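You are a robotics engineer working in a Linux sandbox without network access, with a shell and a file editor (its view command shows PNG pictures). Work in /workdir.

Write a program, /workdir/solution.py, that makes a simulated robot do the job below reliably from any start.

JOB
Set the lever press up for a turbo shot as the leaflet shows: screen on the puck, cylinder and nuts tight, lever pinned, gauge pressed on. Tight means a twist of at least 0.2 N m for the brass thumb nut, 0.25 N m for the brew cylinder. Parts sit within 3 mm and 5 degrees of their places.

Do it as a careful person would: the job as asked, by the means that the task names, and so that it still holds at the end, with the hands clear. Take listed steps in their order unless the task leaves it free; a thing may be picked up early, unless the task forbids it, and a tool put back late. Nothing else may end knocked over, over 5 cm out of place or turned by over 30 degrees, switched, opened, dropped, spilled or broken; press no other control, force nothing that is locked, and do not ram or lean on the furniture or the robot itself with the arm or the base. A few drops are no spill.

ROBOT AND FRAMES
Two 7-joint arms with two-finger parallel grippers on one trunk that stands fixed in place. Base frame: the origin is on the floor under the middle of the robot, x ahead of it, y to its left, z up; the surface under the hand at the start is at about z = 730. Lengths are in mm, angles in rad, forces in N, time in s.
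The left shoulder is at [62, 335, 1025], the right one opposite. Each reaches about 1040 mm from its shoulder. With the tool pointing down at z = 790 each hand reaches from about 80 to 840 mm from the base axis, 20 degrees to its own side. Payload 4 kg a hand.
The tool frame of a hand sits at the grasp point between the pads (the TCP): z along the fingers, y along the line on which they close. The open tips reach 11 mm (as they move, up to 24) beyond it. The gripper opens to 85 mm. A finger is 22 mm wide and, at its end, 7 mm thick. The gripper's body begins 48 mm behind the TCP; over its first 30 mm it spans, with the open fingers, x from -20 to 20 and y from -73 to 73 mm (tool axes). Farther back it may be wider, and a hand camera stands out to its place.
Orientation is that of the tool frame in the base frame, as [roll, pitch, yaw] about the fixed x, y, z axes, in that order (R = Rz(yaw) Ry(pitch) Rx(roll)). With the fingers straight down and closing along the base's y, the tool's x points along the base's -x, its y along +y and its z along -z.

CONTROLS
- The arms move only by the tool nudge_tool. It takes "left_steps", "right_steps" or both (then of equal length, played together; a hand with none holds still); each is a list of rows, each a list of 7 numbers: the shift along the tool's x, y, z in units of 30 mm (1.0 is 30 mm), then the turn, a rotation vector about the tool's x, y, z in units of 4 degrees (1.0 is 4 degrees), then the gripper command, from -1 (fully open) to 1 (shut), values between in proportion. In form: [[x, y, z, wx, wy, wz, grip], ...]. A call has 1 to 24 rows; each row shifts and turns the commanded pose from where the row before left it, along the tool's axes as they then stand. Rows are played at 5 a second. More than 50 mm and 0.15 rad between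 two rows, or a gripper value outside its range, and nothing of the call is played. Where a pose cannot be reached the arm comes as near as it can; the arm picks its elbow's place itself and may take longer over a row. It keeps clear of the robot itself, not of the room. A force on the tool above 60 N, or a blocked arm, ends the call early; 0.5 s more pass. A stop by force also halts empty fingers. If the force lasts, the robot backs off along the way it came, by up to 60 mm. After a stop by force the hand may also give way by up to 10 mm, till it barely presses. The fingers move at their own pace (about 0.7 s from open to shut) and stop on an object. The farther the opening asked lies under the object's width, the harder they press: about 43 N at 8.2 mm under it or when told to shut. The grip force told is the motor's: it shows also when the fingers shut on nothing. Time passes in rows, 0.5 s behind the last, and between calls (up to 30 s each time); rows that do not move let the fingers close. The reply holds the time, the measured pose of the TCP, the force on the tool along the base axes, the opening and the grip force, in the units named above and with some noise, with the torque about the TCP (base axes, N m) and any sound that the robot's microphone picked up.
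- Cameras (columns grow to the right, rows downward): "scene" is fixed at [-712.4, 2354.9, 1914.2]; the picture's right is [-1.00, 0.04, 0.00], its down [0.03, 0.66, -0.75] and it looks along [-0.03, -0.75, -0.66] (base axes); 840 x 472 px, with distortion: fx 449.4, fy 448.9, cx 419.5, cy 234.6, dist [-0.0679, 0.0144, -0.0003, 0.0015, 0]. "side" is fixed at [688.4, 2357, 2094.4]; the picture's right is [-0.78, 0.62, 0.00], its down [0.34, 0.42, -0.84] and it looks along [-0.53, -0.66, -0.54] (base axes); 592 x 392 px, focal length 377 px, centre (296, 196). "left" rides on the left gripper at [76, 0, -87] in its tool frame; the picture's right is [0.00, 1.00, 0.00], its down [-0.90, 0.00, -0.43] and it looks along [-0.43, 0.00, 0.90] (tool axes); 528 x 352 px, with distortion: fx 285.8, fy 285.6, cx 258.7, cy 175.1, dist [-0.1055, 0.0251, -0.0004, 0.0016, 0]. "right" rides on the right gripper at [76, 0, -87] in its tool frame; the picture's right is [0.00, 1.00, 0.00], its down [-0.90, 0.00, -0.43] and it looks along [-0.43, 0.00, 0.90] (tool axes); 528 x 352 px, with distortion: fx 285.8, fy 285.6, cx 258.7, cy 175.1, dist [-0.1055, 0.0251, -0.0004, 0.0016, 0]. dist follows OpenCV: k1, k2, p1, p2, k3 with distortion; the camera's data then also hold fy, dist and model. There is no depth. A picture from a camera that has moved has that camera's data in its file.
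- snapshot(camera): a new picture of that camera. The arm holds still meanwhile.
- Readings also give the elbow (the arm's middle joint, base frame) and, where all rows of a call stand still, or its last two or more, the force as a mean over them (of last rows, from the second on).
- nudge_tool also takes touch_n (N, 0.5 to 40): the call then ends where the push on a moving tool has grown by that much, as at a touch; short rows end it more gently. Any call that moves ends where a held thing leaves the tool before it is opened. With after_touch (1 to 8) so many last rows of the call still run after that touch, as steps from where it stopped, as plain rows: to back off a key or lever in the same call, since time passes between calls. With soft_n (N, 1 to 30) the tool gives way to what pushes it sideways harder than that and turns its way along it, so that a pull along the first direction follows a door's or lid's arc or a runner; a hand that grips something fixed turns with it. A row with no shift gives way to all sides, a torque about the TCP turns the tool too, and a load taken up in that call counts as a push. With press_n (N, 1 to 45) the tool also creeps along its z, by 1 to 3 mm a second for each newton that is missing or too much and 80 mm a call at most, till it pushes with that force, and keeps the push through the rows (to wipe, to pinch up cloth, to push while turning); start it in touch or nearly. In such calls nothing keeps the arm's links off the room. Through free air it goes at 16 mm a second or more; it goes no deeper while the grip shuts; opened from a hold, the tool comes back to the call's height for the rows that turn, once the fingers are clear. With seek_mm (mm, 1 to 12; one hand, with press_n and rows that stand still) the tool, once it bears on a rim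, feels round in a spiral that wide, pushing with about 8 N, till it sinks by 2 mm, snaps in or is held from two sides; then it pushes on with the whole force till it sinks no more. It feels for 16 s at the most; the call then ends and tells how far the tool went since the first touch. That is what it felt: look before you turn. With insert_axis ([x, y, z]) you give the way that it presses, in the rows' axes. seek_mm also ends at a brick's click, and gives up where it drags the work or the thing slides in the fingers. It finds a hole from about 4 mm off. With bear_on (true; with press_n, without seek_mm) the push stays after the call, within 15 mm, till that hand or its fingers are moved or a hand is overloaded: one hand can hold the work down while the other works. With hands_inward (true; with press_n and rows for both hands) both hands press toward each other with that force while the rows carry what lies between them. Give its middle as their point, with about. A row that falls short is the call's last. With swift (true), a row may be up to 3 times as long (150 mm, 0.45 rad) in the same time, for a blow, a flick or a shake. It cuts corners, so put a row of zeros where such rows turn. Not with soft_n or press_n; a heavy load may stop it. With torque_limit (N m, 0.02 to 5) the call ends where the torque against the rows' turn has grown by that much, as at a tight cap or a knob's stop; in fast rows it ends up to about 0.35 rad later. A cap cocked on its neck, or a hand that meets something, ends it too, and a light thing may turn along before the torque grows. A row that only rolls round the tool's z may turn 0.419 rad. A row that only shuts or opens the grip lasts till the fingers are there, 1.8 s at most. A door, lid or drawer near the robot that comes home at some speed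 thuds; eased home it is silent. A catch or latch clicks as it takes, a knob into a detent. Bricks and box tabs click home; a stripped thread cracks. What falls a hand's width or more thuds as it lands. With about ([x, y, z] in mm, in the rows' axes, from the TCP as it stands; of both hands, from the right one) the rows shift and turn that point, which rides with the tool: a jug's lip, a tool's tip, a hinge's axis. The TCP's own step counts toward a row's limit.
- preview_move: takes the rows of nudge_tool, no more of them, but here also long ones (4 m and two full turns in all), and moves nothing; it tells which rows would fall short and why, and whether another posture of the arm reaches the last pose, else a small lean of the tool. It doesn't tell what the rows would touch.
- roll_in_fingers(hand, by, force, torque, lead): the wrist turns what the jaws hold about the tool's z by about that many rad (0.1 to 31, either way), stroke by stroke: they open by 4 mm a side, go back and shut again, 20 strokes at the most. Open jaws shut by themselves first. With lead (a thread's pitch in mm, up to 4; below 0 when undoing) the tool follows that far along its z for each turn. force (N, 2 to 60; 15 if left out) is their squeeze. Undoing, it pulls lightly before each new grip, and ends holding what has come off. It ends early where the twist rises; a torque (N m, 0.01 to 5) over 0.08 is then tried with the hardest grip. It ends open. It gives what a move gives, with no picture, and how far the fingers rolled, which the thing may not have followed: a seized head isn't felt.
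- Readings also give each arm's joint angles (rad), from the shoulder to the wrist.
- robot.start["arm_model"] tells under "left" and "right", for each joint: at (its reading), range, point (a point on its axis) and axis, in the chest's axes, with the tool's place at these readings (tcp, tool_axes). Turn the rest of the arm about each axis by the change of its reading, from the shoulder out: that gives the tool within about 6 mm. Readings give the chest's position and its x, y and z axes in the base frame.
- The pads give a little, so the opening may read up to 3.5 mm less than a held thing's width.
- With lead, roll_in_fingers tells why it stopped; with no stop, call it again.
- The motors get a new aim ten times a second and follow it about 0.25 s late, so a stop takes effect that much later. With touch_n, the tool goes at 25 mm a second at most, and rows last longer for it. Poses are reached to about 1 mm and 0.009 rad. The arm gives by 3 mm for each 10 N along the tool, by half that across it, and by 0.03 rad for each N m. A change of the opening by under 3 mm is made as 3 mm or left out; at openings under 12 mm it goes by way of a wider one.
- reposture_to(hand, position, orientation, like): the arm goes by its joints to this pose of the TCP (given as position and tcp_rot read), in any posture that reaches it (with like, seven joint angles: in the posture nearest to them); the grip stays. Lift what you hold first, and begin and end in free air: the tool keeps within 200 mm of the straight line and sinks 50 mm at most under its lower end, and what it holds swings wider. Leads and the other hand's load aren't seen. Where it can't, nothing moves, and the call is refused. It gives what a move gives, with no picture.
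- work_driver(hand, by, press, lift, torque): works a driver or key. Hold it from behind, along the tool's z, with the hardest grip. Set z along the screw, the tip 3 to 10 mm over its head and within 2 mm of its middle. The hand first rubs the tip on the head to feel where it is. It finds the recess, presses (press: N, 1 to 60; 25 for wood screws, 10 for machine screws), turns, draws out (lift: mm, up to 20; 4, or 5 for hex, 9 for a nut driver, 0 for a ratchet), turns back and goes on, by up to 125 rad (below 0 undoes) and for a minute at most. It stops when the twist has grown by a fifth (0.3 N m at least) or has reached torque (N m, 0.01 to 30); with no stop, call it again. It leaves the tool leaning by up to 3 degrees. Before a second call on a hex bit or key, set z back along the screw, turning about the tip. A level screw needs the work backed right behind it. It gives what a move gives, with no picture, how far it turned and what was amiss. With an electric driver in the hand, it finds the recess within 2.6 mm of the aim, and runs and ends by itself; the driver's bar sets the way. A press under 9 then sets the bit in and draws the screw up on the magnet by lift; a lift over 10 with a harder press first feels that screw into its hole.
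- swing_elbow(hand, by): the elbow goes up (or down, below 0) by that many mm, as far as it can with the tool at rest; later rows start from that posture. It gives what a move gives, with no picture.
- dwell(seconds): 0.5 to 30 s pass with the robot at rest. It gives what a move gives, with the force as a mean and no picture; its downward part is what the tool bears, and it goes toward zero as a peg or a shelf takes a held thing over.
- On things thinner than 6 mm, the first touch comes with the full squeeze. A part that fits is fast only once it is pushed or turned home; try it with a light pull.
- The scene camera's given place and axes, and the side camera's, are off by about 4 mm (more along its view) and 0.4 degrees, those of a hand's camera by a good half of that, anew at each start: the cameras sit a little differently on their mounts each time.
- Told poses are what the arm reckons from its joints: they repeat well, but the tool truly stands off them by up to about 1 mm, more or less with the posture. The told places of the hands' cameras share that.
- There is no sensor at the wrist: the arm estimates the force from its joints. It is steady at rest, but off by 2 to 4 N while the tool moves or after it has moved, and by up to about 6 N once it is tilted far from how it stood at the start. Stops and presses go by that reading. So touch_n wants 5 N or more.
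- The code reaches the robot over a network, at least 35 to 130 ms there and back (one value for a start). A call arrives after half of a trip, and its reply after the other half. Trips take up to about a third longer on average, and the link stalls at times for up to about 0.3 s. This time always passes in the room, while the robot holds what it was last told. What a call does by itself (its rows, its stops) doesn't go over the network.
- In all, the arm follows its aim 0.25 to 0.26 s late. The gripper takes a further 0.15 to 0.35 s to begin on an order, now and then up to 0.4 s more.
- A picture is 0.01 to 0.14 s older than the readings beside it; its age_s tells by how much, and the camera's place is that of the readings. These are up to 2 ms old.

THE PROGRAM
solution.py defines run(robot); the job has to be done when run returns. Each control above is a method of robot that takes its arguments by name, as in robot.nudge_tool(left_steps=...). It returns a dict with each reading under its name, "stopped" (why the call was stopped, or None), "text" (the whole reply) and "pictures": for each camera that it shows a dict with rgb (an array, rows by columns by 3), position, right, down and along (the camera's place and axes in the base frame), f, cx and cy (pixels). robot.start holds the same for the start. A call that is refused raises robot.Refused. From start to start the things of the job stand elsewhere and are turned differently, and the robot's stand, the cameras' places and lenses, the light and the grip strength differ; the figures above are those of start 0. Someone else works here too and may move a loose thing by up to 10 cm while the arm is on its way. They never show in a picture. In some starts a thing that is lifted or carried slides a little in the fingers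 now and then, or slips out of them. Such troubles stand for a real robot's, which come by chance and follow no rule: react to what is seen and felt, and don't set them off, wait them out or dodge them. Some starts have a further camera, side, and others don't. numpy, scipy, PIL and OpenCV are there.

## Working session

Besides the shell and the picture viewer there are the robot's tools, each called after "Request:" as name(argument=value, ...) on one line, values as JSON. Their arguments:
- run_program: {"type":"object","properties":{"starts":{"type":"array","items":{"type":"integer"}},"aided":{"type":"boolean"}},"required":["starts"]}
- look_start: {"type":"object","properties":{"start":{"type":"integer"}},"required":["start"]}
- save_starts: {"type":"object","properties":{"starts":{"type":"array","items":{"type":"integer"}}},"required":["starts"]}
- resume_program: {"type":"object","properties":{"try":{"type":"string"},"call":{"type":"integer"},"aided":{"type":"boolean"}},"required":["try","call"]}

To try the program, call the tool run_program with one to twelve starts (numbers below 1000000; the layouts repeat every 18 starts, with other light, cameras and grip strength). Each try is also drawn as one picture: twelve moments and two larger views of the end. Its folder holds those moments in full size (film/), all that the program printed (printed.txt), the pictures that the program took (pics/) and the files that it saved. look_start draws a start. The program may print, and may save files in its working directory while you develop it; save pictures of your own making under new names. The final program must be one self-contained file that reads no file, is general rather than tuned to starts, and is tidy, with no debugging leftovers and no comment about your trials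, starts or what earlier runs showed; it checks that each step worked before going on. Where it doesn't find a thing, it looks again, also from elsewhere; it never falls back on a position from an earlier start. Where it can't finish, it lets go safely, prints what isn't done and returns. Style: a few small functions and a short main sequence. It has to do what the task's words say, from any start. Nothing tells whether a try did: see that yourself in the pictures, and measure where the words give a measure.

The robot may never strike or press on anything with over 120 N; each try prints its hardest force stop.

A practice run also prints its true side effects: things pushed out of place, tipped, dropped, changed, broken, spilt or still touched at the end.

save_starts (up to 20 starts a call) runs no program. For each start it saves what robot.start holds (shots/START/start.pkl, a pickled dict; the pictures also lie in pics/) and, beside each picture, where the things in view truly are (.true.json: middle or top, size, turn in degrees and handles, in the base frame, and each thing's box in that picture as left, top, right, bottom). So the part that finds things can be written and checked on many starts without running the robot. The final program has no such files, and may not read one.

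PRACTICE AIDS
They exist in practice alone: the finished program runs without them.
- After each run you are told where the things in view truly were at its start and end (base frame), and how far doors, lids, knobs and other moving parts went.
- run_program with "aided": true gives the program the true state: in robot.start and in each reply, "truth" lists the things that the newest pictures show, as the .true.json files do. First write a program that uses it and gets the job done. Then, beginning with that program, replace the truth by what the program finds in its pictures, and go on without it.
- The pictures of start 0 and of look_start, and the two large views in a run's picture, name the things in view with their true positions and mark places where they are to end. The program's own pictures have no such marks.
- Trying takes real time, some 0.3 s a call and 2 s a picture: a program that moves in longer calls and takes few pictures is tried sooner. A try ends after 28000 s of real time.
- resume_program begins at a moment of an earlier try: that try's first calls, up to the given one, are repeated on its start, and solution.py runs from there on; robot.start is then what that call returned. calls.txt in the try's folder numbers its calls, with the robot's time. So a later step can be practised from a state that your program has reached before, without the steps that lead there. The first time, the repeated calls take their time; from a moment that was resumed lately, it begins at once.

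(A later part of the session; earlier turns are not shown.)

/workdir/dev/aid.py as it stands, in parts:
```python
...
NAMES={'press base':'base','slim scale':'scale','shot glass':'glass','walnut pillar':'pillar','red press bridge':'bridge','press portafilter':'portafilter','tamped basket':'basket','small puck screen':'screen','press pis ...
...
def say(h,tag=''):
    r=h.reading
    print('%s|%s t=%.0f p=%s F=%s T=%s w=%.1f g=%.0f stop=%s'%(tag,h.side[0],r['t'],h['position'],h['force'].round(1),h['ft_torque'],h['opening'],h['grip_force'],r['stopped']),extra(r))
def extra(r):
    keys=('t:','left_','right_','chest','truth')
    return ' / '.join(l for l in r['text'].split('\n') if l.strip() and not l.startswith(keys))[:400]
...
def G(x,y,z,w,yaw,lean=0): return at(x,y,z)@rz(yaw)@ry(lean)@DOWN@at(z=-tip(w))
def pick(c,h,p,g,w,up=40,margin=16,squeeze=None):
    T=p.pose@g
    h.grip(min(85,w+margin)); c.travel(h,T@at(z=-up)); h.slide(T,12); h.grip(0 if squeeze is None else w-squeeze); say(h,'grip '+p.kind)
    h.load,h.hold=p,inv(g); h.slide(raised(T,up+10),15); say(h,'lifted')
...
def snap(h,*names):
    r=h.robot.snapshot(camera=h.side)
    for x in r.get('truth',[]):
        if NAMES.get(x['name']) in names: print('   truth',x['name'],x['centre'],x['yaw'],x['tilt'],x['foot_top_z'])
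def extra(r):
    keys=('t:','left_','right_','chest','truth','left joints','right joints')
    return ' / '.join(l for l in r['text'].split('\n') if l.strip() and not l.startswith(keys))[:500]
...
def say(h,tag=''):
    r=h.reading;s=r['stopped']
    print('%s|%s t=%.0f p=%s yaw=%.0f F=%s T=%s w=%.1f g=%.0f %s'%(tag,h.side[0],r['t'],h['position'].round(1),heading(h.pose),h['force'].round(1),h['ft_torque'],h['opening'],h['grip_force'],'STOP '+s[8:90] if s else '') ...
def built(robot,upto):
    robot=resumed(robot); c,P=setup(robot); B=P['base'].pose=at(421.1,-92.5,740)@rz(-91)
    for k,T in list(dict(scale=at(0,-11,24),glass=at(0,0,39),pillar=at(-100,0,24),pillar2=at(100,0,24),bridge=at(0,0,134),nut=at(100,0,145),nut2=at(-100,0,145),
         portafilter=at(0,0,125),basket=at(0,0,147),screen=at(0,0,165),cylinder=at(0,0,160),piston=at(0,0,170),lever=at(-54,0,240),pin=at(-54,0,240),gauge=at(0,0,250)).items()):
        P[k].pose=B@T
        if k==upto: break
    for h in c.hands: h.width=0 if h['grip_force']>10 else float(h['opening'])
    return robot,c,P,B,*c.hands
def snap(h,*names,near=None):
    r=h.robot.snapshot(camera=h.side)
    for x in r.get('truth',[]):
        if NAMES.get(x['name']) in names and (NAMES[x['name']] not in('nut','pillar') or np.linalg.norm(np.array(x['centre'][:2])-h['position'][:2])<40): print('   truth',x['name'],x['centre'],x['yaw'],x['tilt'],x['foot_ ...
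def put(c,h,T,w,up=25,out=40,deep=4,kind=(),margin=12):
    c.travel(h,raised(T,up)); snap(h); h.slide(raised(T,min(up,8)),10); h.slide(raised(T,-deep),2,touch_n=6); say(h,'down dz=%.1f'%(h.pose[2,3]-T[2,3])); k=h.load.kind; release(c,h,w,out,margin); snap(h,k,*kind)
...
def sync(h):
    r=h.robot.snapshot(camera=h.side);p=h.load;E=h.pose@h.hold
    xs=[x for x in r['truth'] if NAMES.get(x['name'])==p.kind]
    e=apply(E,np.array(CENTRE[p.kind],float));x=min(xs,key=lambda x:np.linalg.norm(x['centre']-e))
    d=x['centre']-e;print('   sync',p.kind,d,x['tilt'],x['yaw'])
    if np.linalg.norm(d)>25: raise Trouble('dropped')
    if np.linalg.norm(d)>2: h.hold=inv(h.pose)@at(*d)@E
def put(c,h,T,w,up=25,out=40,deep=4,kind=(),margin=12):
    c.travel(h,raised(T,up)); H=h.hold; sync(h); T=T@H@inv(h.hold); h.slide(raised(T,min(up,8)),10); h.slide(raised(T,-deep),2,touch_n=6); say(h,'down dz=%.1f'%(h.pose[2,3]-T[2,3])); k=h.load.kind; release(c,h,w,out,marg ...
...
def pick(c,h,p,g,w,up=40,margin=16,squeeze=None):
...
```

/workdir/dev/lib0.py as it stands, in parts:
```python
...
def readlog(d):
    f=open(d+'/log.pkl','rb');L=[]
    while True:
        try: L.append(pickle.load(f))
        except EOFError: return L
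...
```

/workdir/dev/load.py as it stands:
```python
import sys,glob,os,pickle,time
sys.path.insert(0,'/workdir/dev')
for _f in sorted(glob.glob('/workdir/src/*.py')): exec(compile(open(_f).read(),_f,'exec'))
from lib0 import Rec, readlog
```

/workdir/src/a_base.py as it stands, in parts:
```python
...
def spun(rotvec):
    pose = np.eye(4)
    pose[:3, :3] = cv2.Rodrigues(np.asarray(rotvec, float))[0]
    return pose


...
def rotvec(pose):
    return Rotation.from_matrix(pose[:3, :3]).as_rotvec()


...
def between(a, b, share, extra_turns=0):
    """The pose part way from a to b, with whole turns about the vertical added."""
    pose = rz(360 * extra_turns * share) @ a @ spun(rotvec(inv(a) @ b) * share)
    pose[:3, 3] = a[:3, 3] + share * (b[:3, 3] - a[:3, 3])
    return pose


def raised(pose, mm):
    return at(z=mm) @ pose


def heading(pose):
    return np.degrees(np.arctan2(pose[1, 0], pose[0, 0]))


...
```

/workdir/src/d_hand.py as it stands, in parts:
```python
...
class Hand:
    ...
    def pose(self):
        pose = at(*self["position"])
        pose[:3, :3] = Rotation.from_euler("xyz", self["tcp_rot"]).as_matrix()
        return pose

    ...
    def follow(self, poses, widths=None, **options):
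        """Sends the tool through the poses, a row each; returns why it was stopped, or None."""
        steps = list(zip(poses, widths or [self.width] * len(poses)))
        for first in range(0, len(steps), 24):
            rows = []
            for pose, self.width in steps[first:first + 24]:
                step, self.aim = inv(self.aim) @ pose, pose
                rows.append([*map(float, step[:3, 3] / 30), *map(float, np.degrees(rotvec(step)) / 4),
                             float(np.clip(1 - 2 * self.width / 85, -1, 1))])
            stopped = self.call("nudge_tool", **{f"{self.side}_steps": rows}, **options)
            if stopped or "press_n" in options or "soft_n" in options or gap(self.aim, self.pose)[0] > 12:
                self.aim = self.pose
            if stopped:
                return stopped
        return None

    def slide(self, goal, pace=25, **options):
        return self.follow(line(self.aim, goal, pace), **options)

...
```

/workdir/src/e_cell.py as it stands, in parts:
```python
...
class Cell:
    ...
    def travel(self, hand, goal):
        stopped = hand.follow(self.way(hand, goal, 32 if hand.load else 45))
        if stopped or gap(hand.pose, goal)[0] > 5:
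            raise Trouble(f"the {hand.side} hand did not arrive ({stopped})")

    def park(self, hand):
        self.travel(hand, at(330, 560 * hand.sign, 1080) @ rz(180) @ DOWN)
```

```bash
cd /workdir; cat runs/014_start71/printed.txt | cut -c1-130 | grep -v '^lifted\|^open\|^grip'; tail -1 runs/014_start71/calls.txt
```

```text
   sync scale [ 1.23 -0.74 -1.6 ] 0 -91.0
down dz=3.7|l t=30 p=[409.3 -93.1 793.5] yaw=-1 F=[ 0.7 -0.2  1.1] T=[0.06 0.08 0.01] w=58.1 g=40 STOP in row 7 (left hand): the f
   truth slim scale [410.0, -93.0, 775.0] -91.0 4 [764.0, 786.0]
   sync glass [-1.05 -0.26 -0.45] 0 -43.0
down dz=4.0|l t=50 p=[420.2 -91.9 838.4] yaw=-1 F=[-1.3  1.2  0.4] T=[-0.11 -0.18 -0.09] w=52.7 g=40 STOP in row 6 (left hand): th
   truth shot glass [418.0, -90.0, 814.0] -44.0 4 [780.0, 847.0]
   sync pillar [-0.45 -0.77 -0.18] 0 -91.0
on|l t=68 p=[423.5   7.2 986. ] yaw=-1 F=[-0.1  0.3  1. ] T=[-0.09 -0.01  0.03] w=21.1 g=40  
down|l t=72 p=[423.4   7.8 868.1] yaw=-1 F=[ 0.9 -0.8  1.1] T=[0.12 0.14 0.1 ] w=21.1 g=40 STOP in row 6 (left hand): the force on
   sync pillar [-1.2  -0.48 -0.38] 0 -91.0
on|l t=90 p=[ 419.  -192.3  985.4] yaw=-1 F=[-0.9  0.6  0.4] T=[-0.19 -0.13  0.01] w=21.1 g=40  
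down|l t=94 p=[ 419.1 -192.   867.8] yaw=-1 F=[0.9 0.6 2.8] T=[-0.17  0.07  0.06] w=21.1 g=40 STOP in row 6 (left hand): the force
   sync bridge [-0.79 -1.32 -0.31] 0 -91.0
touch|l t=116 p=[421.  -38.2 981.6] yaw=-1 F=[-0.1  0.2 -1.6] T=[ 0.21 -0.04  0.14] w=16.0 g=40 STOP in row 4 (left hand): the for
   truth red press bridge [421.0, -93.0, 931.0] -91.0 0 [874.0, 987.0]
   sync nut [-0.7  -0.45 -0.06] 0 -91.0
seek|l t=139 p=[ 419.1 -191.   918.9] yaw=-61 F=[ 0.3 -0.4  1.7] T=[-0.05 -0.04  0.12] w=26.9 g=40 STOP in row 3 (left hand): it s
   truth brass thumb nut [419.0, -192.0, 900.0] -91.0 0 [893.0, 907.0]
turn0|l t=146 p=[ 419.2 -191.3  918.4] yaw=-161 F=[-1.4  2.   5.2] T=[ 0.05 -0.07  0.09] w=27.5 g=40  
turn1|l t=155 p=[ 419.2 -191.4  916.9] yaw=-161 F=[-1.4  1.2  3.1] T=[ 0.21 -0.11  0.01] w=26.9 g=40  
turn2|l t=164 p=[ 419.2 -191.4  915.9] yaw=-161 F=[-0.6  0.2  4.1] T=[-0.07 -0.01  0.  ] w=27.5 g=40  
turn3|l t=173 p=[ 419.7 -191.1  914.5] yaw=-161 F=[ 0.4 -0.3  3.2] T=[ 0.01  0.04 -0.15] w=27.9 g=40  
turn4|l t=182 p=[ 419.8 -191.4  912.5] yaw=-161 F=[ 0.  -0.6  0.1] T=[-0.02  0.11  0.06] w=27.2 g=40  
turn5|l t=190 p=[ 419.2 -191.4  911.5] yaw=-161 F=[-0.9  0.7  2.6] T=[-0.07  0.04 -0.05] w=27.5 g=40  
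turn6|l t=199 p=[ 419.2 -191.3  910.7] yaw=-161 F=[-0.9  0.4  2.8] T=[-0.12  0.18  0.06] w=27.9 g=40  
turn7|l t=209 p=[ 419.4 -191.6  909.8] yaw=-160 F=[ 0.1 -0.9  5. ] T=[0.23 0.06 0.12] w=27.2 g=40  
turn8|l t=218 p=[ 419.1 -191.7  909.8] yaw=-161 F=[-1.  -0.7  4.9] T=[ 0.34 -0.01  0.  ] w=27.5 g=40  
turn9|l t=226 p=[ 418.3 -192.   909.6] yaw=-160 F=[0.4 0.2 8.1] T=[0.11 0.07 0.07] w=27.9 g=40  
turn10|l t=236 p=[ 415.4 -192.8  909.8] yaw=-160 F=[-2.9 -0.9  8.3] T=[0.1  0.16 0.2 ] w=27.9 g=40  
turn11|l t=246 p=[ 420.1 -190.9  904.9] yaw=-161 F=[ 0.  -0.4  1.2] T=[ 0.09  0.04 -0.05] w=0.0 g=28  
turn12|l t=255 p=[ 419.7 -191.4  905.1] yaw=-161 F=[ 0.9 -0.1  0. ] T=[-0.02  0.19 -0.05] w=0.0 g=31  
turn13|l t=263 p=[ 419.7 -191.   904.9] yaw=-161 F=[0.  0.  0.8] T=[-0.02  0.   -0.08] w=0.0 g=32  
turn14|l t=272 p=[ 419.4 -191.   905.1] yaw=-161 F=[-0.1 -0.8  0.7] T=[ 0.19  0.06 -0.03] w=0.0 g=32  
turn15|l t=280 p=[ 419.7 -191.3  904.3] yaw=-160 F=[0.1 0.1 0.3] T=[-0.12  0.02 -0.03] w=0.0 g=32  
turn16|l t=289 p=[ 420.1 -191.   904.8] yaw=-161 F=[ 0.5 -0.8  1.2] T=[0.2 0.1 0. ] w=0.0 g=32  
turn17|l t=298 p=[ 419.3 -191.2  904.8] yaw=-160 F=[-0.2  0.2  0. ] T=[ 0.02  0.05 -0.12] w=0.0 g=32  
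turn18|l t=306 p=[ 419.2 -191.1  904.6] yaw=-160 F=[-0.5 -1.4  0.4] T=[ 0.26 -0.08 -0.14] w=0.0 g=32  
turn19|l t=315 p=[ 419.6 -190.6  905. ] yaw=-160 F=[-0.2 -0.5  0.8] T=[ 0.15  0.   -0.1 ] w=0.0 g=32  
turn20|l t=324 p=[ 419.4 -191.2  904.5] yaw=-160 F=[-0.2 -0.8  0.2] T=[ 0.12  0.06 -0.02] w=0.0 g=32  
turn21|l t=332 p=[ 419.5 -191.3  904.9] yaw=-160 F=[ 0.2 -0.5  0.1] T=[ 0.17 -0.02 -0.07] w=0.0 g=32  
turn22|l t=341 p=[ 419.4 -191.   904.7] yaw=-160 F=[-0.5 -1.2  0.7] T=[ 0.18 -0.04 -0.09] w=0.0 g=32  
turn23|l t=349 p=[ 419.5 -191.   904.7] yaw=-160 F=[-0.9 -0.3 -0.1] T=[-0.03 -0.1  -0.03] w=0.0 g=32  
turn24|l t=358 p=[ 419.4 -191.5  904.8] yaw=-160 F=[-0.6 -0.7  1.5] T=[ 0.08 -0.02  0.06] w=0.0 g=31  
turn25|l t=366 p=[ 420.2 -191.5  904.5] yaw=-160 F=[-0.7  0.   1.2] T=[-0.09 -0.12 -0.01] w=0.0 g=32  
turn26|l t=375 p=[ 420.1 -191.2  905.1] yaw=-160 F=[-0.2  0.5  0.3] T=[-0.09 -0.03 -0.05] w=0.0 g=32  
turn27|l t=384 p=[ 419.4 -190.5  904.7] yaw=-160 F=[-0.9 -0.2  0.9] T=[ 0.04 -0.07  0.03] w=0.0 g=32  
turn28|l t=392 p=[ 419.1 -191.   905. ] yaw=-160 F=[-0.2 -0.9  0.9] T=[0.17 0.04 0.01] w=0.0 g=32  
turn29|l t=400 p=[ 419.9 -190.6  903.9] yaw=-160 F=[ 0.6 -0.8  0.7] T=[0.05 0.06 0.07] w=0.0 g=33  
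turn30|l t=409 p=[ 420.1 -191.5  905.1] yaw=-160 F=[-0.1 -1.1  1.1] T=[ 0.03  0.07 -0.04] w=0.0 g=32  
turn31|l t=417 p=[ 420.3 -191.   904.8] yaw=-160 F=[-0.8  0.2  1. ] T=[-0.04 -0.19 -0.09] w=0.0 g=32  
turn32|l t=426 p=[ 419.2 -191.4  904.7] yaw=-160 F=[ 0.  -0.7  1.2] T=[ 0.   -0.01  0.04] w=0.0 g=32  
turn33|l t=435 p=[ 419.  -190.9  905.1] yaw=-160 F=[-0.5 -0.6  0.5] T=[ 0.04 -0.04 -0.02] w=0.0 g=31  
   truth press base [397.0, -107.0, 822.0] -100.0 0 [740.0, 903.0]
   truth brass thumb nut [387.0, -207.0, 893.0] -129.0 0 [886.0, 900.0]
-164.0 -162.5 [0.08 0.   0.13] 
   truth press base [397.0, -107.0, 822.0] -100.0 0 [740.0, 903.0]
   truth brass thumb nut [387.0, -207.0, 893.0] -129.0 0 [886.0, 900.0]
-167.0 -165.7 [-0.01  0.1   0.04] 
-170.0 -168.8 [-0.03 -0.09 -0.03] 
-173.0 -171.7 [ 0.04 -0.06  0.02] 
   truth press base [397.0, -107.0, 822.0] -100.0 0 [740.0, 903.0]
   truth brass thumb nut [387.0, -207.0, 893.0] -129.0 0 [886.0, 900.0]
-176.0 -174.6 [ 0.   -0.08 -0.08] 
-179.0 -177.7 [ 0.03 -0.14 -0.04] 
178.0 179.5 [ 0.06 -0.06  0.02] 
   truth press base [397.0, -107.0, 822.0] -100.0 0 [740.0, 903.0]
   truth brass thumb nut [387.0, -207.0, 893.0] -129.0 0 [886.0, 900.0]
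175.0 176.4 [ 0.02 -0.12  0.13] 
Traceback (most recent call last):
  File "solution.py", line 16, in run
    g=G(0,0,2,27,-90-91-heading(P[name].pose));pick(c,h,P[name],g,27)
                                               ~~~~^^^^^^^^^^^^^^^^^^
  File "/workdir/dev/aid.py", line 96, in pick
    T=p.pose@g; c.travel(h,T@at(z=-up))
                ~~~~~~~~^^^^^^^^^^^^^^^
  File "/workdir/src/e_cell.py", line 67, in travel
    raise Trouble(f"the {hand.side} hand did not arrive ({stopped})")
load.Trouble: the left hand did not arrive (None)
163 455.2 s nudge_tool
```

```bash
cd /workdir; python3 - <<'EOF'
import sys; sys.path.insert(0,'/workdir/dev')
from aid import *
L=readlog('/workdir/runs/014_start71')
def PP(r,h='left'):
    T=at(*r[h+'_position']); T[:3,:3]=Rotation.from_euler('xyz',r[h+'_tcp_rot']).as_matrix(); return T
A=None
for i,(n,k,r) in enumerate(L):
    if n!='nudge_tool': continue
    if A is None or r['stopped']: A=PP(r); 
    else:
        for row in k['left_steps']: A=A@D(row)
    D=lambda row:at(*np.array(row[:3])*30)@spun(np.radians(4*np.array(row[3:6])))
    if 66<i<100 or i<20: print(i,len(k['left_steps']),r['t'],'aim',A[:3,3].round(1),'err',(PP(r)[:3,3]-A[:3,3]).round(1),np.degrees(rotvec(PP(r)@inv(A))).round(1),r['left_force'],r['left_opening'],'STOP' if r['stopped'] else '',[ (x['centre'],x['yaw']) for x in r.get('truth',[]) if 'nut' in x['name'] and x['centre'][2]>800],extra(r)[:60])
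EOF
```

```text
3 1 14.9 aim [ 330.4  560.2 1080.4] err [0. 0. 0.] [-0.  0.  0.] [0.3, -0.5, 0.7] 74.5  [] 
4 15 18.8 aim [276.1 -29.  803.7] err [-1.1 -1.4  0.9] [0.  0.2 0.1] [0.4, -0.9, -0.3] 74.5  [] 
6 4 20.2 aim [276.1 -29.  763.7] err [-0.5 -0.8  1. ] [-0.3  0.1 -0. ] [-1.2, 0.7, 1.4] 74.5  [] 
7 1 22.1 aim [276.1 -29.  763.7] err [-0.8 -1.   1.7] [-0.3  0.1 -0. ] [-1.0, 0.6, 1.8] 58.1  [] 
8 4 23.5 aim [276.1 -29.  813.7] err [-0.4 -1.2  1.9] [-0.2  0.2 -0. ] [0.1, -0.5, -1.1] 58.1  [] 
9 14 26.9 aim [410.4 -92.3 813.2] err [-0.6 -0.9  2.1] [-0.2  0.1  0. ] [-0.7, 0.3, -0.4] 58.1  [] 
11 2 27.9 aim [409.2 -91.6 797.8] err [-0.8 -1.   1.8] [-0.1  0.1  0. ] [-0.8, -0.5, 0.4] 58.1  [] 
12 7 29.9 aim [409.3 -93.1 793.5] err [0. 0. 0.] [ 0. -0. -0.] [0.7, -0.2, 1.1] 58.1 STOP [] stopped in row 7 (left hand): the force on the tool changed 
13 1 31.1 aim [409.3 -93.1 793.5] err [-0.9  0.1  0. ] [ 0.  -0.  -0.1] [0.3, -0.4, 1.0] 70.4  [] 
14 3 32.2 aim [409.4 -93.  833.5] err [-0.3  0.3 -0.3] [-0.1 -0.1  0. ] [-1.0, -0.1, 0.4] 70.4  [] 
16 1 33.5 aim [409.4 -93.  833.5] err [-0.3  0.2 -0.3] [ 0.  -0.  -0.1] [-1.1, -0.3, 0.3] 67.3  [] 
17 16 37.4 aim [335.  234.  845.4] err [-0.8  1.1 -0.1] [ 0.1  0.1 -0. ] [0.5, 0.2, 0.5] 67.3  [] 
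19 5 39.0 aim [335.  234.  795.4] err [-0.8  0.3 -0.6] [ 0.1 -0.  -0.1] [1.0, 0.1, 1.5] 67.3  [] 
68 1 119.4 aim [ 420.8  -38.  1031.6] err [ 0.2 -1.   0.3] [ 0. -0.  0.] [0.9, 0.1, 0.4] 43.2  [([423.0, 8.0, 819.0], -91.0), ([418.0, -193.0, 819.0], -91.0)] 
69 11 122.3 aim [338.  114.  805.6] err [-0.  -0.7 -0.3] [ 0.1  0.2 -0.1] [-1.1, 0.7, 1.5] 43.2  [([423.0, 8.0, 819.0], -91.0), ([418.0, -193.0, 819.0], -91.0)] 
71 4 123.8 aim [338.  114.  765.6] err [-0.5 -0.5 -0.2] [ 0.1  0.3 -0.1] [-0.5, -0.2, 1.4] 43.2  [([423.0, 8.0, 819.0], -91.0), ([418.0, -193.0, 819.0], -91.0)] 
72 1 125.6 aim [338.  114.  765.6] err [-0.5 -0.5 -0. ] [ 0.1  0.2 -0.1] [-0.4, -0.1, 1.3] 26.9  [([423.0, 8.0, 819.0], -91.0), ([418.0, -193.0, 819.0], -91.0)] 
73 4 127.0 aim [338.  114.  815.6] err [-0.3 -0.3  0.7] [ 0.1  0.2 -0.1] [-0.3, 0.7, -0.2] 26.9  [([423.0, 8.0, 819.0], -91.0), ([418.0, -193.0, 819.0], -91.0)] 
74 22 132.1 aim [ 419.4 -192.5  948.6] err [ 0.4 -1.1 -0.9] [0.2 0.3 0.1] [-0.5, -0.5, 0.8] 26.9  [([423.0, 8.0, 819.0], -91.0), ([418.0, -193.0, 819.0], -91.0), ([419.0, -195.0, 929.0], -91.0)] 
76 4 133.6 aim [ 419.4 -192.5  932.6] err [ 0.4 -0.8 -1. ] [0.3 0.3 0.1] [0.0, 0.7, 0.9] 26.9  [([423.0, 8.0, 819.0], -91.0), ([418.0, -193.0, 819.0], -91.0), ([419.0, -194.0, 913.0], -91.0)] 
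77 3 138.9 aim [ 419.1 -191.   918.9] err [0. 0. 0.] [-0. -0.  0.] [0.3, -0.4, 1.7] 26.9 STOP [([423.0, 8.0, 819.0], -91.0), ([419.0, -193.0, 819.0], -91.0), ([419.0, -192.0, 900.0], -91.0)] the left tool went since the first touch: [-0.4, 2.6, -9.8] 
79 7 142.8 aim [ 419.1 -191.   918.6] err [-0.   0.   0.2] [-0.1  0.   0. ] [-0.8, -1.0, 2.1] 27.5  [([423.0, 8.0, 819.0], -91.0), ([419.0, -193.0, 819.0], -91.0), ([419.0, -192.0, 900.0], -91.0)] 
80 13 146.3 aim [ 419.1 -191.   916.4] err [ 0.1 -0.3  2. ] [ 0.1 -0.1 -0.1] [-1.4, 2.0, 5.2] 27.5  [([423.0, 8.0, 819.0], -91.0), ([419.0, -193.0, 819.0], -91.0), ([419.0, -192.0, 900.0], 69.0)] 
81 11 151.6 aim [ 419.1 -191.   917.9] err [ 0.4  0.1 -0.6] [-0.1  0.   0.2] [-1.8, 0.5, 0.5] 26.9  [([423.0, 8.0, 819.0], -91.0), ([419.0, -193.0, 819.0], -91.0), ([419.0, -192.0, 900.0], 69.0)] 
82 13 155.1 aim [ 419.1 -191.   915.8] err [ 0.1 -0.4  1.1] [-0.2 -0.1 -0.2] [-1.4, 1.2, 3.1] 26.9  [([423.0, 8.0, 819.0], -91.0), ([419.0, -193.0, 819.0], -91.0), ([419.0, -192.0, 899.0], -131.0)] 
83 11 160.2 aim [ 419.1 -191.   917.3] err [ 0.3 -0.1 -1. ] [0.1 0.1 0.2] [-0.9, 0.1, 0.7] 27.5  [([423.0, 8.0, 819.0], -91.0), ([419.0, -193.0, 819.0], -91.0), ([419.0, -192.0, 899.0], -131.0)] 
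84 13 164.2 aim [ 419.1 -191.   916.6] err [ 0.1 -0.4 -0.7] [-0.2 -0.1  0.1] [-0.6, 0.2, 4.1] 27.5  [([423.0, 8.0, 819.0], -91.0), ([419.0, -193.0, 819.0], -91.0), ([419.0, -192.0, 898.0], 29.0)] 
85 11 169.3 aim [ 419.1 -191.   916.6] err [-0.2 -0.4 -1.6] [-0.1  0.   0.3] [-1.4, -0.5, 1.5] 27.9  [([423.0, 8.0, 819.0], -91.0), ([419.0, -193.0, 819.0], -91.0), ([419.0, -192.0, 898.0], 29.0)] 
86 13 172.8 aim [ 419.1 -191.   915.9] err [ 0.6 -0.1 -1.4] [-0.1  0.1  0.2] [0.4, -0.3, 3.2] 27.9  [([423.0, 8.0, 819.0], -91.0), ([419.0, -193.0, 819.0], -91.0), ([419.0, -192.0, 898.0], -171.0)] 
87 11 178.1 aim [ 419.1 -191.   915.9] err [-0.  -0.2 -3. ] [-0.1  0.   0.3] [0.2, -1.3, 0.6] 27.2  [([423.0, 8.0, 819.0], -91.0), ([419.0, -193.0, 819.0], -91.0), ([419.0, -192.0, 898.0], -171.0)] 
88 13 181.6 aim [ 419.1 -191.   915.2] err [ 0.7 -0.4 -2.7] [-0.1 -0.  -0. ] [0.0, -0.6, 0.1] 27.2  [([423.0, 8.0, 819.0], -91.0), ([419.0, -193.0, 819.0], -91.0), ([419.0, -192.0, 897.0], -11.0)] 
89 11 186.7 aim [ 419.1 -191.   915.2] err [ 0.2 -0.1 -3.3] [0.  0.  0.4] [-0.8, 0.2, 0.7] 27.5  [([423.0, 8.0, 819.0], -91.0), ([419.0, -193.0, 819.0], -91.0), ([419.0, -192.0, 897.0], -12.0)] 
90 13 190.2 aim [ 419.1 -191.   914.5] err [ 0.1 -0.4 -3. ] [-0.1 -0.  -0. ] [-0.9, 0.7, 2.6] 27.5  [([423.0, 8.0, 819.0], -91.0), ([419.0, -193.0, 819.0], -91.0), ([419.0, -192.0, 896.0], 148.0)] 
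91 11 195.8 aim [ 419.1 -191.   914.5] err [ 0.3  0.2 -3.5] [-0.3  0.   0.4] [-1.9, -0.2, 1.0] 27.9  [([423.0, 8.0, 819.0], -91.0), ([419.0, -193.0, 819.0], -91.0), ([419.0, -192.0, 896.0], 148.0)] 
92 13 199.2 aim [ 419.1 -191.   913.8] err [ 0.1 -0.3 -3.1] [ 0.  -0.1  0.2] [-0.9, 0.4, 2.8] 27.9  [([423.0, 8.0, 819.0], -91.0), ([419.0, -193.0, 819.0], -91.0), ([419.0, -192.0, 896.0], -52.0)] 
93 11 204.6 aim [ 419.1 -191.   913.8] err [-0.  -0.3 -4.1] [-0.1  0.   0.4] [0.2, 0.3, 0.2] 27.2  [([423.0, 8.0, 819.0], -91.0), ([419.0, -193.0, 819.0], -91.0), ([419.0, -192.0, 896.0], -52.0)] 
94 13 208.6 aim [ 419.1 -191.   913.1] err [ 0.3 -0.6 -3.3] [0.3 0.1 0.5] [0.1, -0.9, 5.0] 27.2  [([423.0, 8.0, 819.0], -91.0), ([419.0, -192.0, 819.0], -91.0), ([419.0, -192.0, 895.0], 109.0)] 
95 11 214.3 aim [ 419.1 -191.   913.1] err [ 0.1 -0.2 -3.6] [-0.2 -0.1  0.3] [0.4, 0.7, 3.2] 27.5  [([423.0, 8.0, 819.0], -91.0), ([419.0, -192.0, 819.0], -91.0), ([419.0, -192.0, 895.0], 109.0)] 
96 13 217.8 aim [ 419.1 -191.   912.4] err [-0.  -0.7 -2.6] [0.2 0.1 0.4] [-1.0, -0.7, 4.9] 27.5  [([423.0, 8.0, 819.0], -91.0), ([419.0, -192.0, 819.0], -91.0), ([419.0, -192.0, 894.0], -93.0)] 
97 11 222.9 aim [ 419.1 -191.   912.4] err [ 0.9  0.2 -2.9] [ 0.  -0.4  0.6] [0.4, 0.5, 5.5] 27.9  [([423.0, 8.0, 819.0], -91.0), ([419.0, -192.0, 819.0], -91.0), ([419.0, -192.0, 894.0], -93.0)] 
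98 13 226.4 aim [ 419.1 -191.   911.7] err [-0.8 -1.  -2.1] [0.2 0.1 0.8] [0.4, 0.2, 8.1] 27.9  [([423.0, 8.0, 819.0], -91.0), ([419.0, -192.0, 819.0], -91.0), ([419.0, -192.0, 893.0], 68.0)] 
99 11 232.2 aim [ 419.1 -191.   911.7] err [ 0.4  1.1 -2.3] [0.2 0.  0.8] [-2.2, 4.1, 6.0] 27.9  [([423.0, 7.0, 819.0], -92.0), ([417.0, -193.0, 819.0], -92.0), ([417.0, -193.0, 894.0], 83.0)] 
```

```bash
cd /workdir; for r in 012_start35 014_start71; do ls -l --time-style=full-iso runs/$r/pics/*.png runs/$r/solution.py runs/$r/film.png runs/$r/log.pkl| awk '{print substr($7,1,8), $9}' | sed 's/runs.*\///' | sort | tr '\n' ' '; echo; grep snapshot runs/$r/calls.txt | awk '{printf "%s ",$2}'; echo; done
```

```text
00:00:00 000_left.png 00:00:00 000_right.png 00:00:00 000_scene.png 00:00:00 000_side.png 00:00:00 013_left.png 00:00:00 019_left.png 00:00:00 029_left.png 00:00:00 035_left.png 00:00:00 078_left.png 00:00:00 090_left.png 00:00:00 116_left.png 00:00:00 120_left.png 00:00:00 124_left.png 00:00:00 128_left.png 00:00:00 132_left.png 00:00:00 145_left.png 00:00:00 film.png 04:27:54 solution.py 04:34:35 log.pkl 
28.1 33.9 49.6 55.3 124.7 146.3 229.4 231.9 235.6 239.3 243.0 269.1 
00:00:00 000_left.png 00:00:00 000_right.png 00:00:00 000_scene.png 00:00:00 000_side.png 00:00:00 008_scene.png 00:00:00 014_left.png 00:00:00 020_left.png 00:00:00 024_scene.png 00:00:00 030_left.png 00:00:00 035_left.png 00:00:00 039_scene.png 00:00:00 045_left.png 00:00:00 055_scene.png 00:00:00 061_left.png 00:00:00 071_scene.png 00:00:00 077_left.png 00:00:00 083_left.png 00:00:00 087_scene.png 00:00:00 093_left.png 00:00:00 096_left.png 00:00:00 184_left.png 00:00:00 186_left.png 00:00:00 190_left.png 00:00:00 194_left.png 00:00:00 film.png 04:37:39 solution.py 04:51:23 log.pkl 
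18.9 26.9 32.3 37.5 47.4 52.2 57.0 64.7 78.9 86.6 101.5 109.1 118.5 122.4 132.2 139.0 434.7 435.9 439.5 443.0 
```

```bash
cd /workdir; python3 - <<'EOF'
s=open('src/d_hand.py').read()
s=s.replace("""            if stopped or "press_n" in options or "soft_n" in options or gap(self.aim, self.pose)[0] > 12:
                self.aim = self.pose
""","""            led = stopped or "press_n" in options or "soft_n" in options or gap(self.aim, self.pose)[0] > 12
            self.aim = between(self.aim, self.pose, 1 if led else 0.5)
""")
open('src/d_hand.py','w').write(s)
EOF
cat >> dev/aid.py <<'EOF'
def rolled(h,T): return np.degrees(rotvec(inv(T)@h.aim)[2])
def strokes(h,T,half,w,n,lead,limit,zmin):
    z=0
    for i in range(n):
        M=T@at(z=min(z,zmin)); cur=rolled(h,M); k=int(abs(-half-cur)/23.5)+1
        a=h.aim;ps=[a@at(z=-.05*j) for j in (1,2,3)]+[a@rz((-half-cur)*(j+1)/k) for j in range(k)]+[M@rz(-half)@at(z=-.05*j) for j in (2,1,0)]
        h.follow(ps,[w+8]*(k+3)+[0]*3)
        k=int(2*half/23.5)+1;a=h.aim@at(z=1 if i<2 else .05)
        st=h.follow([a]+[a@rz(2*half*(j+1)/k) for j in range(k)],torque_limit=limit);say(h,'turn%d %.1f'%(i,z));print([ (x['centre'],x['yaw']) for x in h.reading.get('truth',[]) if x['name'] in('brass thumb nut','brew cylinder','press base') and x['centre'][2]>800])
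        z+=lead*(rolled(h,M)+half)/360
        if st and z>zmin-2: return True
EOF
cat > solution.py <<'EOF'
import sys; sys.path.insert(0,'/workdir/dev')
from aid import *
def run(robot):
    robot,c,P,B,L,R=built(robot,'nut');h=L;snap(h,'nut')
    T=B@at(100,0,153)@G(0,0,3,27,-150);T[:2,3]=h.pose[:2,3]
    strokes(h,T,115,28,12,1.25,.3,8); snap(h,'nut','base')
    for j in range(12):
        h.follow([h.aim@rz(4)]*3);print('%.1f'%(heading(h.pose)),h['ft_torque'],h['force'],[ (x['centre'],x['yaw']) for x in h.reading.get('truth',[]) if x['name'] in('brass thumb nut','press base') and x['centre'][2]>800],extra(h.reading)[60:])
EOF
```

```text
(no output)
```

Request:
resume_program(try="014_start71", call=77, aided=true)

```text
start 71: the program ran to its end; ended at 255 s after 34 calls; force stops 0; side effects: lp nut0 is still touched; picture: runs/015_start71/film.png
truly, at the start (base frame, mm): press base middle [413.0, -92.0, 822.0], turned -91.0 degrees; slim scale middle [276.0, -29.0, 747.0], turned -30.0 degrees; shot glass middle [335.0, 234.0, 771.0], turned -43.0 degrees; walnut pillar middle [524.0, 281.0, 795.0], turned -91.0 degrees; walnut pillar middle [523.0, 219.0, 795.0], turned -91.0 degrees; red press bridge middle [432.0, 188.0, 805.0], turned -91.0 degrees; press portafilter middle [335.0, -265.0, 762.0], turned -91.0 degrees; tamped basket middle [290.0, -359.0, 752.0], turned -91.0 degrees; small puck screen middle [288.0, -451.0, 753.0], turned -91.0 degrees; press piston middle [388.0, -459.0, 783.0], turned -91.0 degrees; press lever middle [518.0, -308.0, 759.0], turned -91.0 degrees; hinge pin middle [226.0, 126.0, 738.0], turned -179.0 degrees; brass thumb nut middle [338.0, 114.0, 747.0], turned -30.0 degrees; brass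 thumb nut middle [557.0, -7.0, 747.0], turned -170.0 degrees; brew cylinder middle [390.0, -363.0, 768.0], turned -91.0 degrees; pressure gauge middle [324.0, -522.0, 742.0], turned -157.0 degrees
truly, at the end (base frame, mm): press base middle [413.0, -92.0, 822.0], turned -91.0 degrees; slim scale middle [410.0, -92.0, 775.0], turned -91.0 degrees; shot glass middle [418.0, -89.0, 814.0], turned -44.0 degrees; walnut pillar middle [423.0, 8.0, 819.0], turned -91.0 degrees; walnut pillar middle [419.0, -192.0, 819.0], turned -91.0 degrees; red press bridge middle [421.0, -93.0, 931.0], turned -91.0 degrees; press portafilter middle [335.0, -265.0, 762.0], turned -91.0 degrees; tamped basket middle [290.0, -359.0, 752.0], turned -91.0 degrees; small puck screen middle [288.0, -451.0, 753.0], turned -91.0 degrees; press piston middle [388.0, -459.0, 783.0], turned -91.0 degrees; press lever middle [518.0, -308.0, 759.0], turned -91.0 degrees; hinge pin middle [226.0, 126.0, 738.0], turned -179.0 degrees; brass thumb nut middle [419.0, -192.0, 893.0], turned -107.0 degrees; brass thumb nut middle [557.0, -7.0, 747.0], turned -170.0 degrees; brew cylinder middle [390.0, -363.0, 768.0], turned -91.0 degrees; pressure gauge middle [324.0, -522.0, 742.0], turned -157.0 degrees
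[ 0.05 -0.03  0.02] w=27.9 g=40  
[([413.0, -92.0, 822.0], -91.0), ([419.0, -192.0, 896.0], -162.0)]
turn5 4.0|l t=202 p=[ 418.3 -191.6  915.7] yaw=-176 F=[-3.3 -2.4  0.3] T=[-0.01  0.   -0.06] w=27.5 g=40  
[([413.0, -92.0, 822.0], -91.0), ([419.0, -192.0, 896.0], -31.0)]
turn6 4.8|l t=212 p=[ 418.2 -191.5  914.8] yaw=-176 F=[-2.3 -2.2  0.8] T=[-0.08  0.17 -0.07] w=27.2 g=40  
[([413.0, -92.0, 822.0], -91.0), ([419.0, -192.0, 895.0], 97.0)]
turn7 5.6|l t=223 p=[ 417.6 -191.3  914.1] yaw=-176 F=[-3.4 -1.4  1.1] T=[-0.18  0.24  0.01] w=27.9 g=40  
[([413.0, -92.0, 822.0], -91.0), ([419.0, -192.0, 894.0], -134.0)]
turn8 6.4|l t=233 p=[ 417.6 -191.4  913.5] yaw=-177 F=[-6.3 -0.1  0.5] T=[0.02 0.11 0.05] w=27.5 g=40  
[([413.0, -92.0, 822.0], -91.0), ([419.0, -192.0, 893.0], -4.0)]
turn9 7.2|l t=242 p=[ 420.7 -192.7  912.3] yaw=-50 F=[-0.3 -1.1  0.5] T=[ 0.11  0.09 -0.12] w=27.2 g=39 STOP in row 7 (left hand): the torque grew by the amount asked; the commanded pose is n 
[([413.0, -92.0, 822.0], -91.0), ([419.0, -192.0, 893.0], -107.0)]
   truth press base [413.0, -92.0, 822.0] -91.0 0 [740.0, 903.0]
   truth brass thumb nut [419.0, -192.0, 893.0] -107.0 0 [886.0, 900.0]
-53.4 [-0.02  0.27  0.28] [ 0.1 -0.7  1.5] [([413.0, -92.0, 822.0], -91.0), ([419.0, -192.0, 893.0], -107.0)] 
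-57.7 [0.05 0.06 0.23] [-1.  -1.5  1.7] [([413.0, -92.0, 822.0], -91.0), ([419.0, -192.0, 893.0], -107.0)] 
-61.9 [0.19 0.21 0.3 ] [-1.8 -2.2  2. ] [([413.0, -92.0, 822.0], -91.0), ([419.0, -192.0, 893.0], -107.0)] 
-66.1 [0.04 0.07 0.03] [-1.  -1.1  1.5] [([413.0, -92.0, 822.0], -91.0), ([419.0, -192.0, 893.0], -107.0)] 
-70.1 [ 0.13 -0.04  0.08] [-2.9  0.2  0.8] [([413.0, -92.0, 822.0], -91.0), ([419.0, -192.0, 893.0], -107.0)] 
-74.3 [-0.05  0.16  0.12] [-0.5 -1.2  1.1] [([413.0, -92.0, 822.0], -91.0), ([419.0, -192.0, 893.0], -107.0)] 
-77.8 [-0.02  0.23  0.32] [-2.5  0.3  2.2] [([413.0, -92.0, 822.0], -91.0), ([419.0, -192.0, 893.0], -107.0)] 
-81.6 [-0.05  0.26  0.58] [-2.2 -1.3  1.7] [([413.0, -92.0, 822.0], -91.0), ([419.0, -192.0, 893.0], -107.0)] 
-85.6 [0.01 0.06 0.34] [-2.6 -1.9  1.7] [([413.0, -92.0, 822.0], -91.0), ([419.0, -192.0, 893.0], -107.0)] 
-89.7 [0.13 0.15 0.18] [-2.6 -1.4  2.2] [([413.0, -92.0, 822.0], -91.0), ([419.0, -192.0, 893.0], -107.0)] 
-93.8 [0.04 0.07 0.28] [-2.7 -0.3  1.5] [([413.0, -92.0, 822.0], -91.0), ([419.0, -192.0, 893.0], -107.0)] 
-98.1 [ 0.1  -0.08  0.15] [-2.9 -1.   0.7] [([413.0, -92.0, 822.0], -91.0), ([419.0, -192.0, 893.0], -107.0)]
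```

```bash
cd /workdir; cat runs/015_start71/printed.txt | cut -c1-170 | head -30
```

```text
   truth brass thumb nut [419.0, -192.0, 900.0] -91.0 0 [893.0, 907.0]
turn0 0.0|l t=147 p=[ 419.5 -191.4  919.8] yaw=-176 F=[-0.1  1.4  2.6] T=[-0.22  0.02 -0.07] w=27.5 g=40  
[([413.0, -92.0, 822.0], -91.0), ([419.0, -192.0, 900.0], 38.0)]
turn1 0.8|l t=157 p=[ 419.2 -191.3  918.5] yaw=-176 F=[ 0.2 -3.4  2.8] T=[ 0.2   0.04 -0.05] w=27.9 g=39  
[([413.0, -92.0, 822.0], -91.0), ([419.0, -192.0, 899.0], 168.0)]
turn2 1.6|l t=168 p=[ 419.2 -191.4  917.4] yaw=-176 F=[-1.2 -4.1  0.5] T=[-0.05  0.04  0.03] w=27.5 g=40  
[([413.0, -92.0, 822.0], -91.0), ([419.0, -192.0, 898.0], -61.0)]
turn3 2.4|l t=179 p=[ 419.1 -191.4  916.6] yaw=-176 F=[-1.6 -2.9  0.6] T=[-0.03 -0.08  0.06] w=27.5 g=39  
[([413.0, -92.0, 822.0], -91.0), ([419.0, -192.0, 897.0], 68.0)]
turn4 3.2|l t=188 p=[ 418.6 -191.4  915.9] yaw=-176 F=[-1.8 -4.4 -0.9] T=[ 0.05 -0.03  0.02] w=27.9 g=40  
[([413.0, -92.0, 822.0], -91.0), ([419.0, -192.0, 896.0], -162.0)]
turn5 4.0|l t=202 p=[ 418.3 -191.6  915.7] yaw=-176 F=[-3.3 -2.4  0.3] T=[-0.01  0.   -0.06] w=27.5 g=40  
[([413.0, -92.0, 822.0], -91.0), ([419.0, -192.0, 896.0], -31.0)]
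turn6 4.8|l t=212 p=[ 418.2 -191.5  914.8] yaw=-176 F=[-2.3 -2.2  0.8] T=[-0.08  0.17 -0.07] w=27.2 g=40  
[([413.0, -92.0, 822.0], -91.0), ([419.0, -192.0, 895.0], 97.0)]
turn7 5.6|l t=223 p=[ 417.6 -191.3  914.1] yaw=-176 F=[-3.4 -1.4  1.1] T=[-0.18  0.24  0.01] w=27.9 g=40  
[([413.0, -92.0, 822.0], -91.0), ([419.0, -192.0, 894.0], -134.0)]
turn8 6.4|l t=233 p=[ 417.6 -191.4  913.5] yaw=-177 F=[-6.3 -0.1  0.5] T=[0.02 0.11 0.05] w=27.5 g=40  
[([413.0, -92.0, 822.0], -91.0), ([419.0, -192.0, 893.0], -4.0)]
turn9 7.2|l t=242 p=[ 420.7 -192.7  912.3] yaw=-50 F=[-0.3 -1.1  0.5] T=[ 0.11  0.09 -0.12] w=27.2 g=39 STOP in row 7 (left hand): the torque grew by the amount asked; th
[([413.0, -92.0, 822.0], -91.0), ([419.0, -192.0, 893.0], -107.0)]
   truth press base [413.0, -92.0, 822.0] -91.0 0 [740.0, 903.0]
   truth brass thumb nut [419.0, -192.0, 893.0] -107.0 0 [886.0, 900.0]
-53.4 [-0.02  0.27  0.28] [ 0.1 -0.7  1.5] [([413.0, -92.0, 822.0], -91.0), ([419.0, -192.0, 893.0], -107.0)] 
-57.7 [0.05 0.06 0.23] [-1.  -1.5  1.7] [([413.0, -92.0, 822.0], -91.0), ([419.0, -192.0, 893.0], -107.0)] 
-61.9 [0.19 0.21 0.3 ] [-1.8 -2.2  2. ] [([413.0, -92.0, 822.0], -91.0), ([419.0, -192.0, 893.0], -107.0)] 
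-66.1 [0.04 0.07 0.03] [-1.  -1.1  1.5] [([413.0, -92.0, 822.0], -91.0), ([419.0, -192.0, 893.0], -107.0)] 
-70.1 [ 0.13 -0.04  0.08] [-2.9  0.2  0.8] [([413.0, -92.0, 822.0], -91.0), ([419.0, -192.0, 893.0], -107.0)] 
-74.3 [-0.05  0.16  0.12] [-0.5 -1.2  1.1] [([413.0, -92.0, 822.0], -91.0), ([419.0, -192.0, 893.0], -107.0)] 
-77.8 [-0.02  0.23  0.32] [-2.5  0.3  2.2] [([413.0, -92.0, 822.0], -91.0), ([419.0, -192.0, 893.0], -107.0)] 
```

```bash
cd /workdir; sed -n 64,70p runs/014_start71/calls.txt; cat >> dev/aid.py <<'EOF'
def tr(h,*names): print('   ',[(NAMES[x['name']],x['centre'],x['yaw'],x['tilt'],x['foot_top_z']) for x in h.reading.get('truth',[]) if NAMES.get(x['name']) in names])
EOF
cat > solution.py <<'EOF'
import sys; sys.path.insert(0,'/workdir/dev')
from aid import *
def run(robot):
    robot,c,P,B,L,R=built(robot,'bridge');c.park(L)
    h=R
    g=G(0,-68,19,21,-90);pick(c,h,P['portafilter'],g,21);snap(h,'portafilter')
    put(c,h,B@at(0,0,126)@g,21,up=35,deep=8)
    zp=P['portafilter'].pose[2,3]-740
    g=G(0,0,19,59.4,-90);pick(c,h,P['basket'],g,59.4);snap(h,'basket')
    h.hold=inv(G(0,0,19,59.4,135))
    put(c,h,B@at(0,0,zp+44-19)@inv(h.hold),59.4,up=35,deep=8,margin=8)
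    g=G(0,0,-1,49,-90);pick(c,h,P['screen'],g,49);snap(h,'screen')
    h.hold=inv(G(0,0,-1,49,135))
    put(c,h,B@at(0,0,zp+44+3)@inv(h.hold),49,up=25,deep=8,margin=8,kind=['basket'])
    P['screen'].pose=B@at(0,0,zp+40);P['basket'].pose=B@at(0,0,zp+22)
    g=G(0,0,36,57.4,-90);pick(c,h,P['cylinder'],g,57.4,up=50);snap(h,'cylinder')
    h.hold=inv(G(0,0,36,57.4,180))
    T=B@at(0,0,zp+46)@inv(h.hold);c.travel(h,raised(T,15));sync(h);h.slide(raised(T,3),5)
    h.follow([h.aim]*3,press_n=6,seek_mm=3); say(h,'seek'); snap(h,'cylinder')
    T=h.pose;T[:3,:3]=(B@G(0,0,36,57.4,180))[:3,:3]
    strokes(h,T,40,58,3,2,.3,8); snap(h,'cylinder','portafilter')
EOF
```

```text
64 115.9 s nudge_tool
65 117.0 s nudge_tool
66 118.4 s nudge_tool
67 118.5 s snapshot
68 119.4 s nudge_tool
69 122.3 s nudge_tool
70 122.4 s snapshot
```

Request:
resume_program(try="014_start71", call=67, aided=true)

```text
start 71: the program crashed; ended at 149 s after 22 calls; force stops 0; side effects: lp basket is still touched; picture: runs/016_start71/film.png
truly, at the start (base frame, mm): press base middle [413.0, -92.0, 822.0], turned -91.0 degrees; slim scale middle [276.0, -29.0, 747.0], turned -30.0 degrees; shot glass middle [335.0, 234.0, 771.0], turned -43.0 degrees; walnut pillar middle [524.0, 281.0, 795.0], turned -91.0 degrees; walnut pillar middle [523.0, 219.0, 795.0], turned -91.0 degrees; red press bridge middle [432.0, 188.0, 805.0], turned -91.0 degrees; press portafilter middle [335.0, -265.0, 762.0], turned -91.0 degrees; tamped basket middle [290.0, -359.0, 752.0], turned -91.0 degrees; small puck screen middle [288.0, -451.0, 753.0], turned -91.0 degrees; press piston middle [388.0, -459.0, 783.0], turned -91.0 degrees; press lever middle [518.0, -308.0, 759.0],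 turned -91.0 degrees; hinge pin middle [226.0, 126.0, 738.0], turned -179.0 degrees; brass thumb nut middle [338.0, 114.0, 747.0], turned -30.0 degrees; brass thumb nut middle [557.0, -7.0, 747.0], turned -170.0 degrees; brew cylinder middle [390.0, -363.0, 768.0], turned -91.0 degrees; pressure gauge middle [324.0, -522.0, 742.0], turned -157.0 degrees
truly, at the end (base frame, mm): press base middle [413.0, -92.0, 822.0], turned -91.0 degrees; slim scale middle [410.0, -93.0, 775.0], turned -91.0 degrees; shot glass middle [418.0, -90.0, 814.0], turned -44.0 degrees; walnut pillar middle [423.0, 8.0, 819.0], turned -91.0 degrees; walnut pillar middle [418.0, -192.0, 819.0], turned -91.0 degrees; red press bridge middle [420.0, -93.0, 931.0], turned -91.0 degrees; press portafilter middle [366.0, -92.0, 885.0], turned -91.0 degrees; tamped basket middle [290.0, -359.0, 801.0], turned -91.0 degrees; small puck screen middle [288.0, -451.0, 753.0], turned -91.0 degrees; press piston middle [388.0, -459.0, 783.0], turned -91.0 degrees; press lever middle [518.0, -308.0, 759.0], turned -91.0 degrees; hinge pin middle [226.0, 126.0, 738.0], turned -179.0 degrees; brass thumb nut middle [338.0, 114.0, 747.0], turned -30.0 degrees; brass thumb nut middle [557.0, -7.0, 747.0], turned -170.0 degrees; brew cylinder middle [390.0, -363.0, 768.0], turned -91.0 degrees; pressure gauge middle [324.0, -522.0, 742.0], turned -157.0 degrees
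grip portafilter|r t=129 p=[ 321.6 -264.9  782.5] yaw=-1 F=[ 0.7 -0.6  0.9] T=[ 0.12 -0.03  0.14] w=21.1 g=40  
lifted|r t=131 p=[ 321.4 -265.   833.3] yaw=-1 F=[-1.   0.  -3.1] T=[ 0.03  0.04 -0.04] w=21.1 g=39  
   truth press portafilter [334.0, -265.0, 813.0] -91.0 0 [790.0, 835.0]
   sync portafilter [-0.5  -0.35  0.22] 0 -91.0
down dz=-2.8|r t=138 p=[352.8 -91.6 906.1] yaw=-1 F=[ 0.  -0.1 -1. ] T=[-0.04  0.14 -0.07] w=21.1 g=40 STOP in row 8 (right hand): the force on the tool changed by as much as was asked; the  
open|r t=139 p=[352.8 -91.7 905.5] yaw=-1 F=[ 0.1 -0.7  1.1] T=[ 0.1   0.08 -0.06] w=32.6 g=0  
   truth press portafilter [366.0, -92.0, 885.0] -91.0 1 [862.0, 909.0]
grip basket|r t=148 p=[ 290.8 -359.5  778.5] yaw=-1 F=[-0.1 -0.2  0.7] T=[ 0.03  0.17 -0.06] w=59.2 g=40  
lifted|r t=149 p=[ 290.  -359.3  828.3] yaw=-1 F=[ 1.  -0.6 -0.6] T=[ 0.01  0.19 -0.22] w=59.2 g=39  
   truth tamped basket [290.0, -359.0, 801.0] -91.0 0 [790.0, 813.0]
Traceback (most recent call last):
  File "solution.py", line 11, in run
    put(c,h,B@at(0,0,zp+44-19)@inv(h.hold),59.4,up=35,deep=8,margin=8)
    ~~~^^^^^^^^^^^^^^^^^^^^^^^^^^^^^^^^^^^^^^^^^^^^^^^^^^^^^^^^^^^^^^^
  File "/workdir/dev/aid.py", line 85, in put
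    c.travel(h,raised(T,up)); H=h.hold; sync(h); T=T@H@inv(h.hold); h.slide(raised(T,min(up,8)),10); h.slide(raised(T,-deep),2,touch_n=6); say(h,'down dz=%.1f'%(h.pose[2,3]-T[2,3])); k=h.load.kind; release(c,h,w,out,margin); snap(h,k,*kind)
    ~~~~~~~~^^^^^^^^^^^^^^^^
  File "/workdir/src/e_cell.py", line 65, in travel
    stopped = hand.follow(self.way(hand, goal, 32 if hand.load else 45))
                          ~~~~~~~~^^^^^^^^^^^^^^^^^^^^^^^^^^^^^^^^^^^^^
  File "/workdir/src/e_cell.py", line 62, in way
    raise Trouble(f"the {hand.side} hand finds no free way")
load.Trouble: the right hand finds no free way
```

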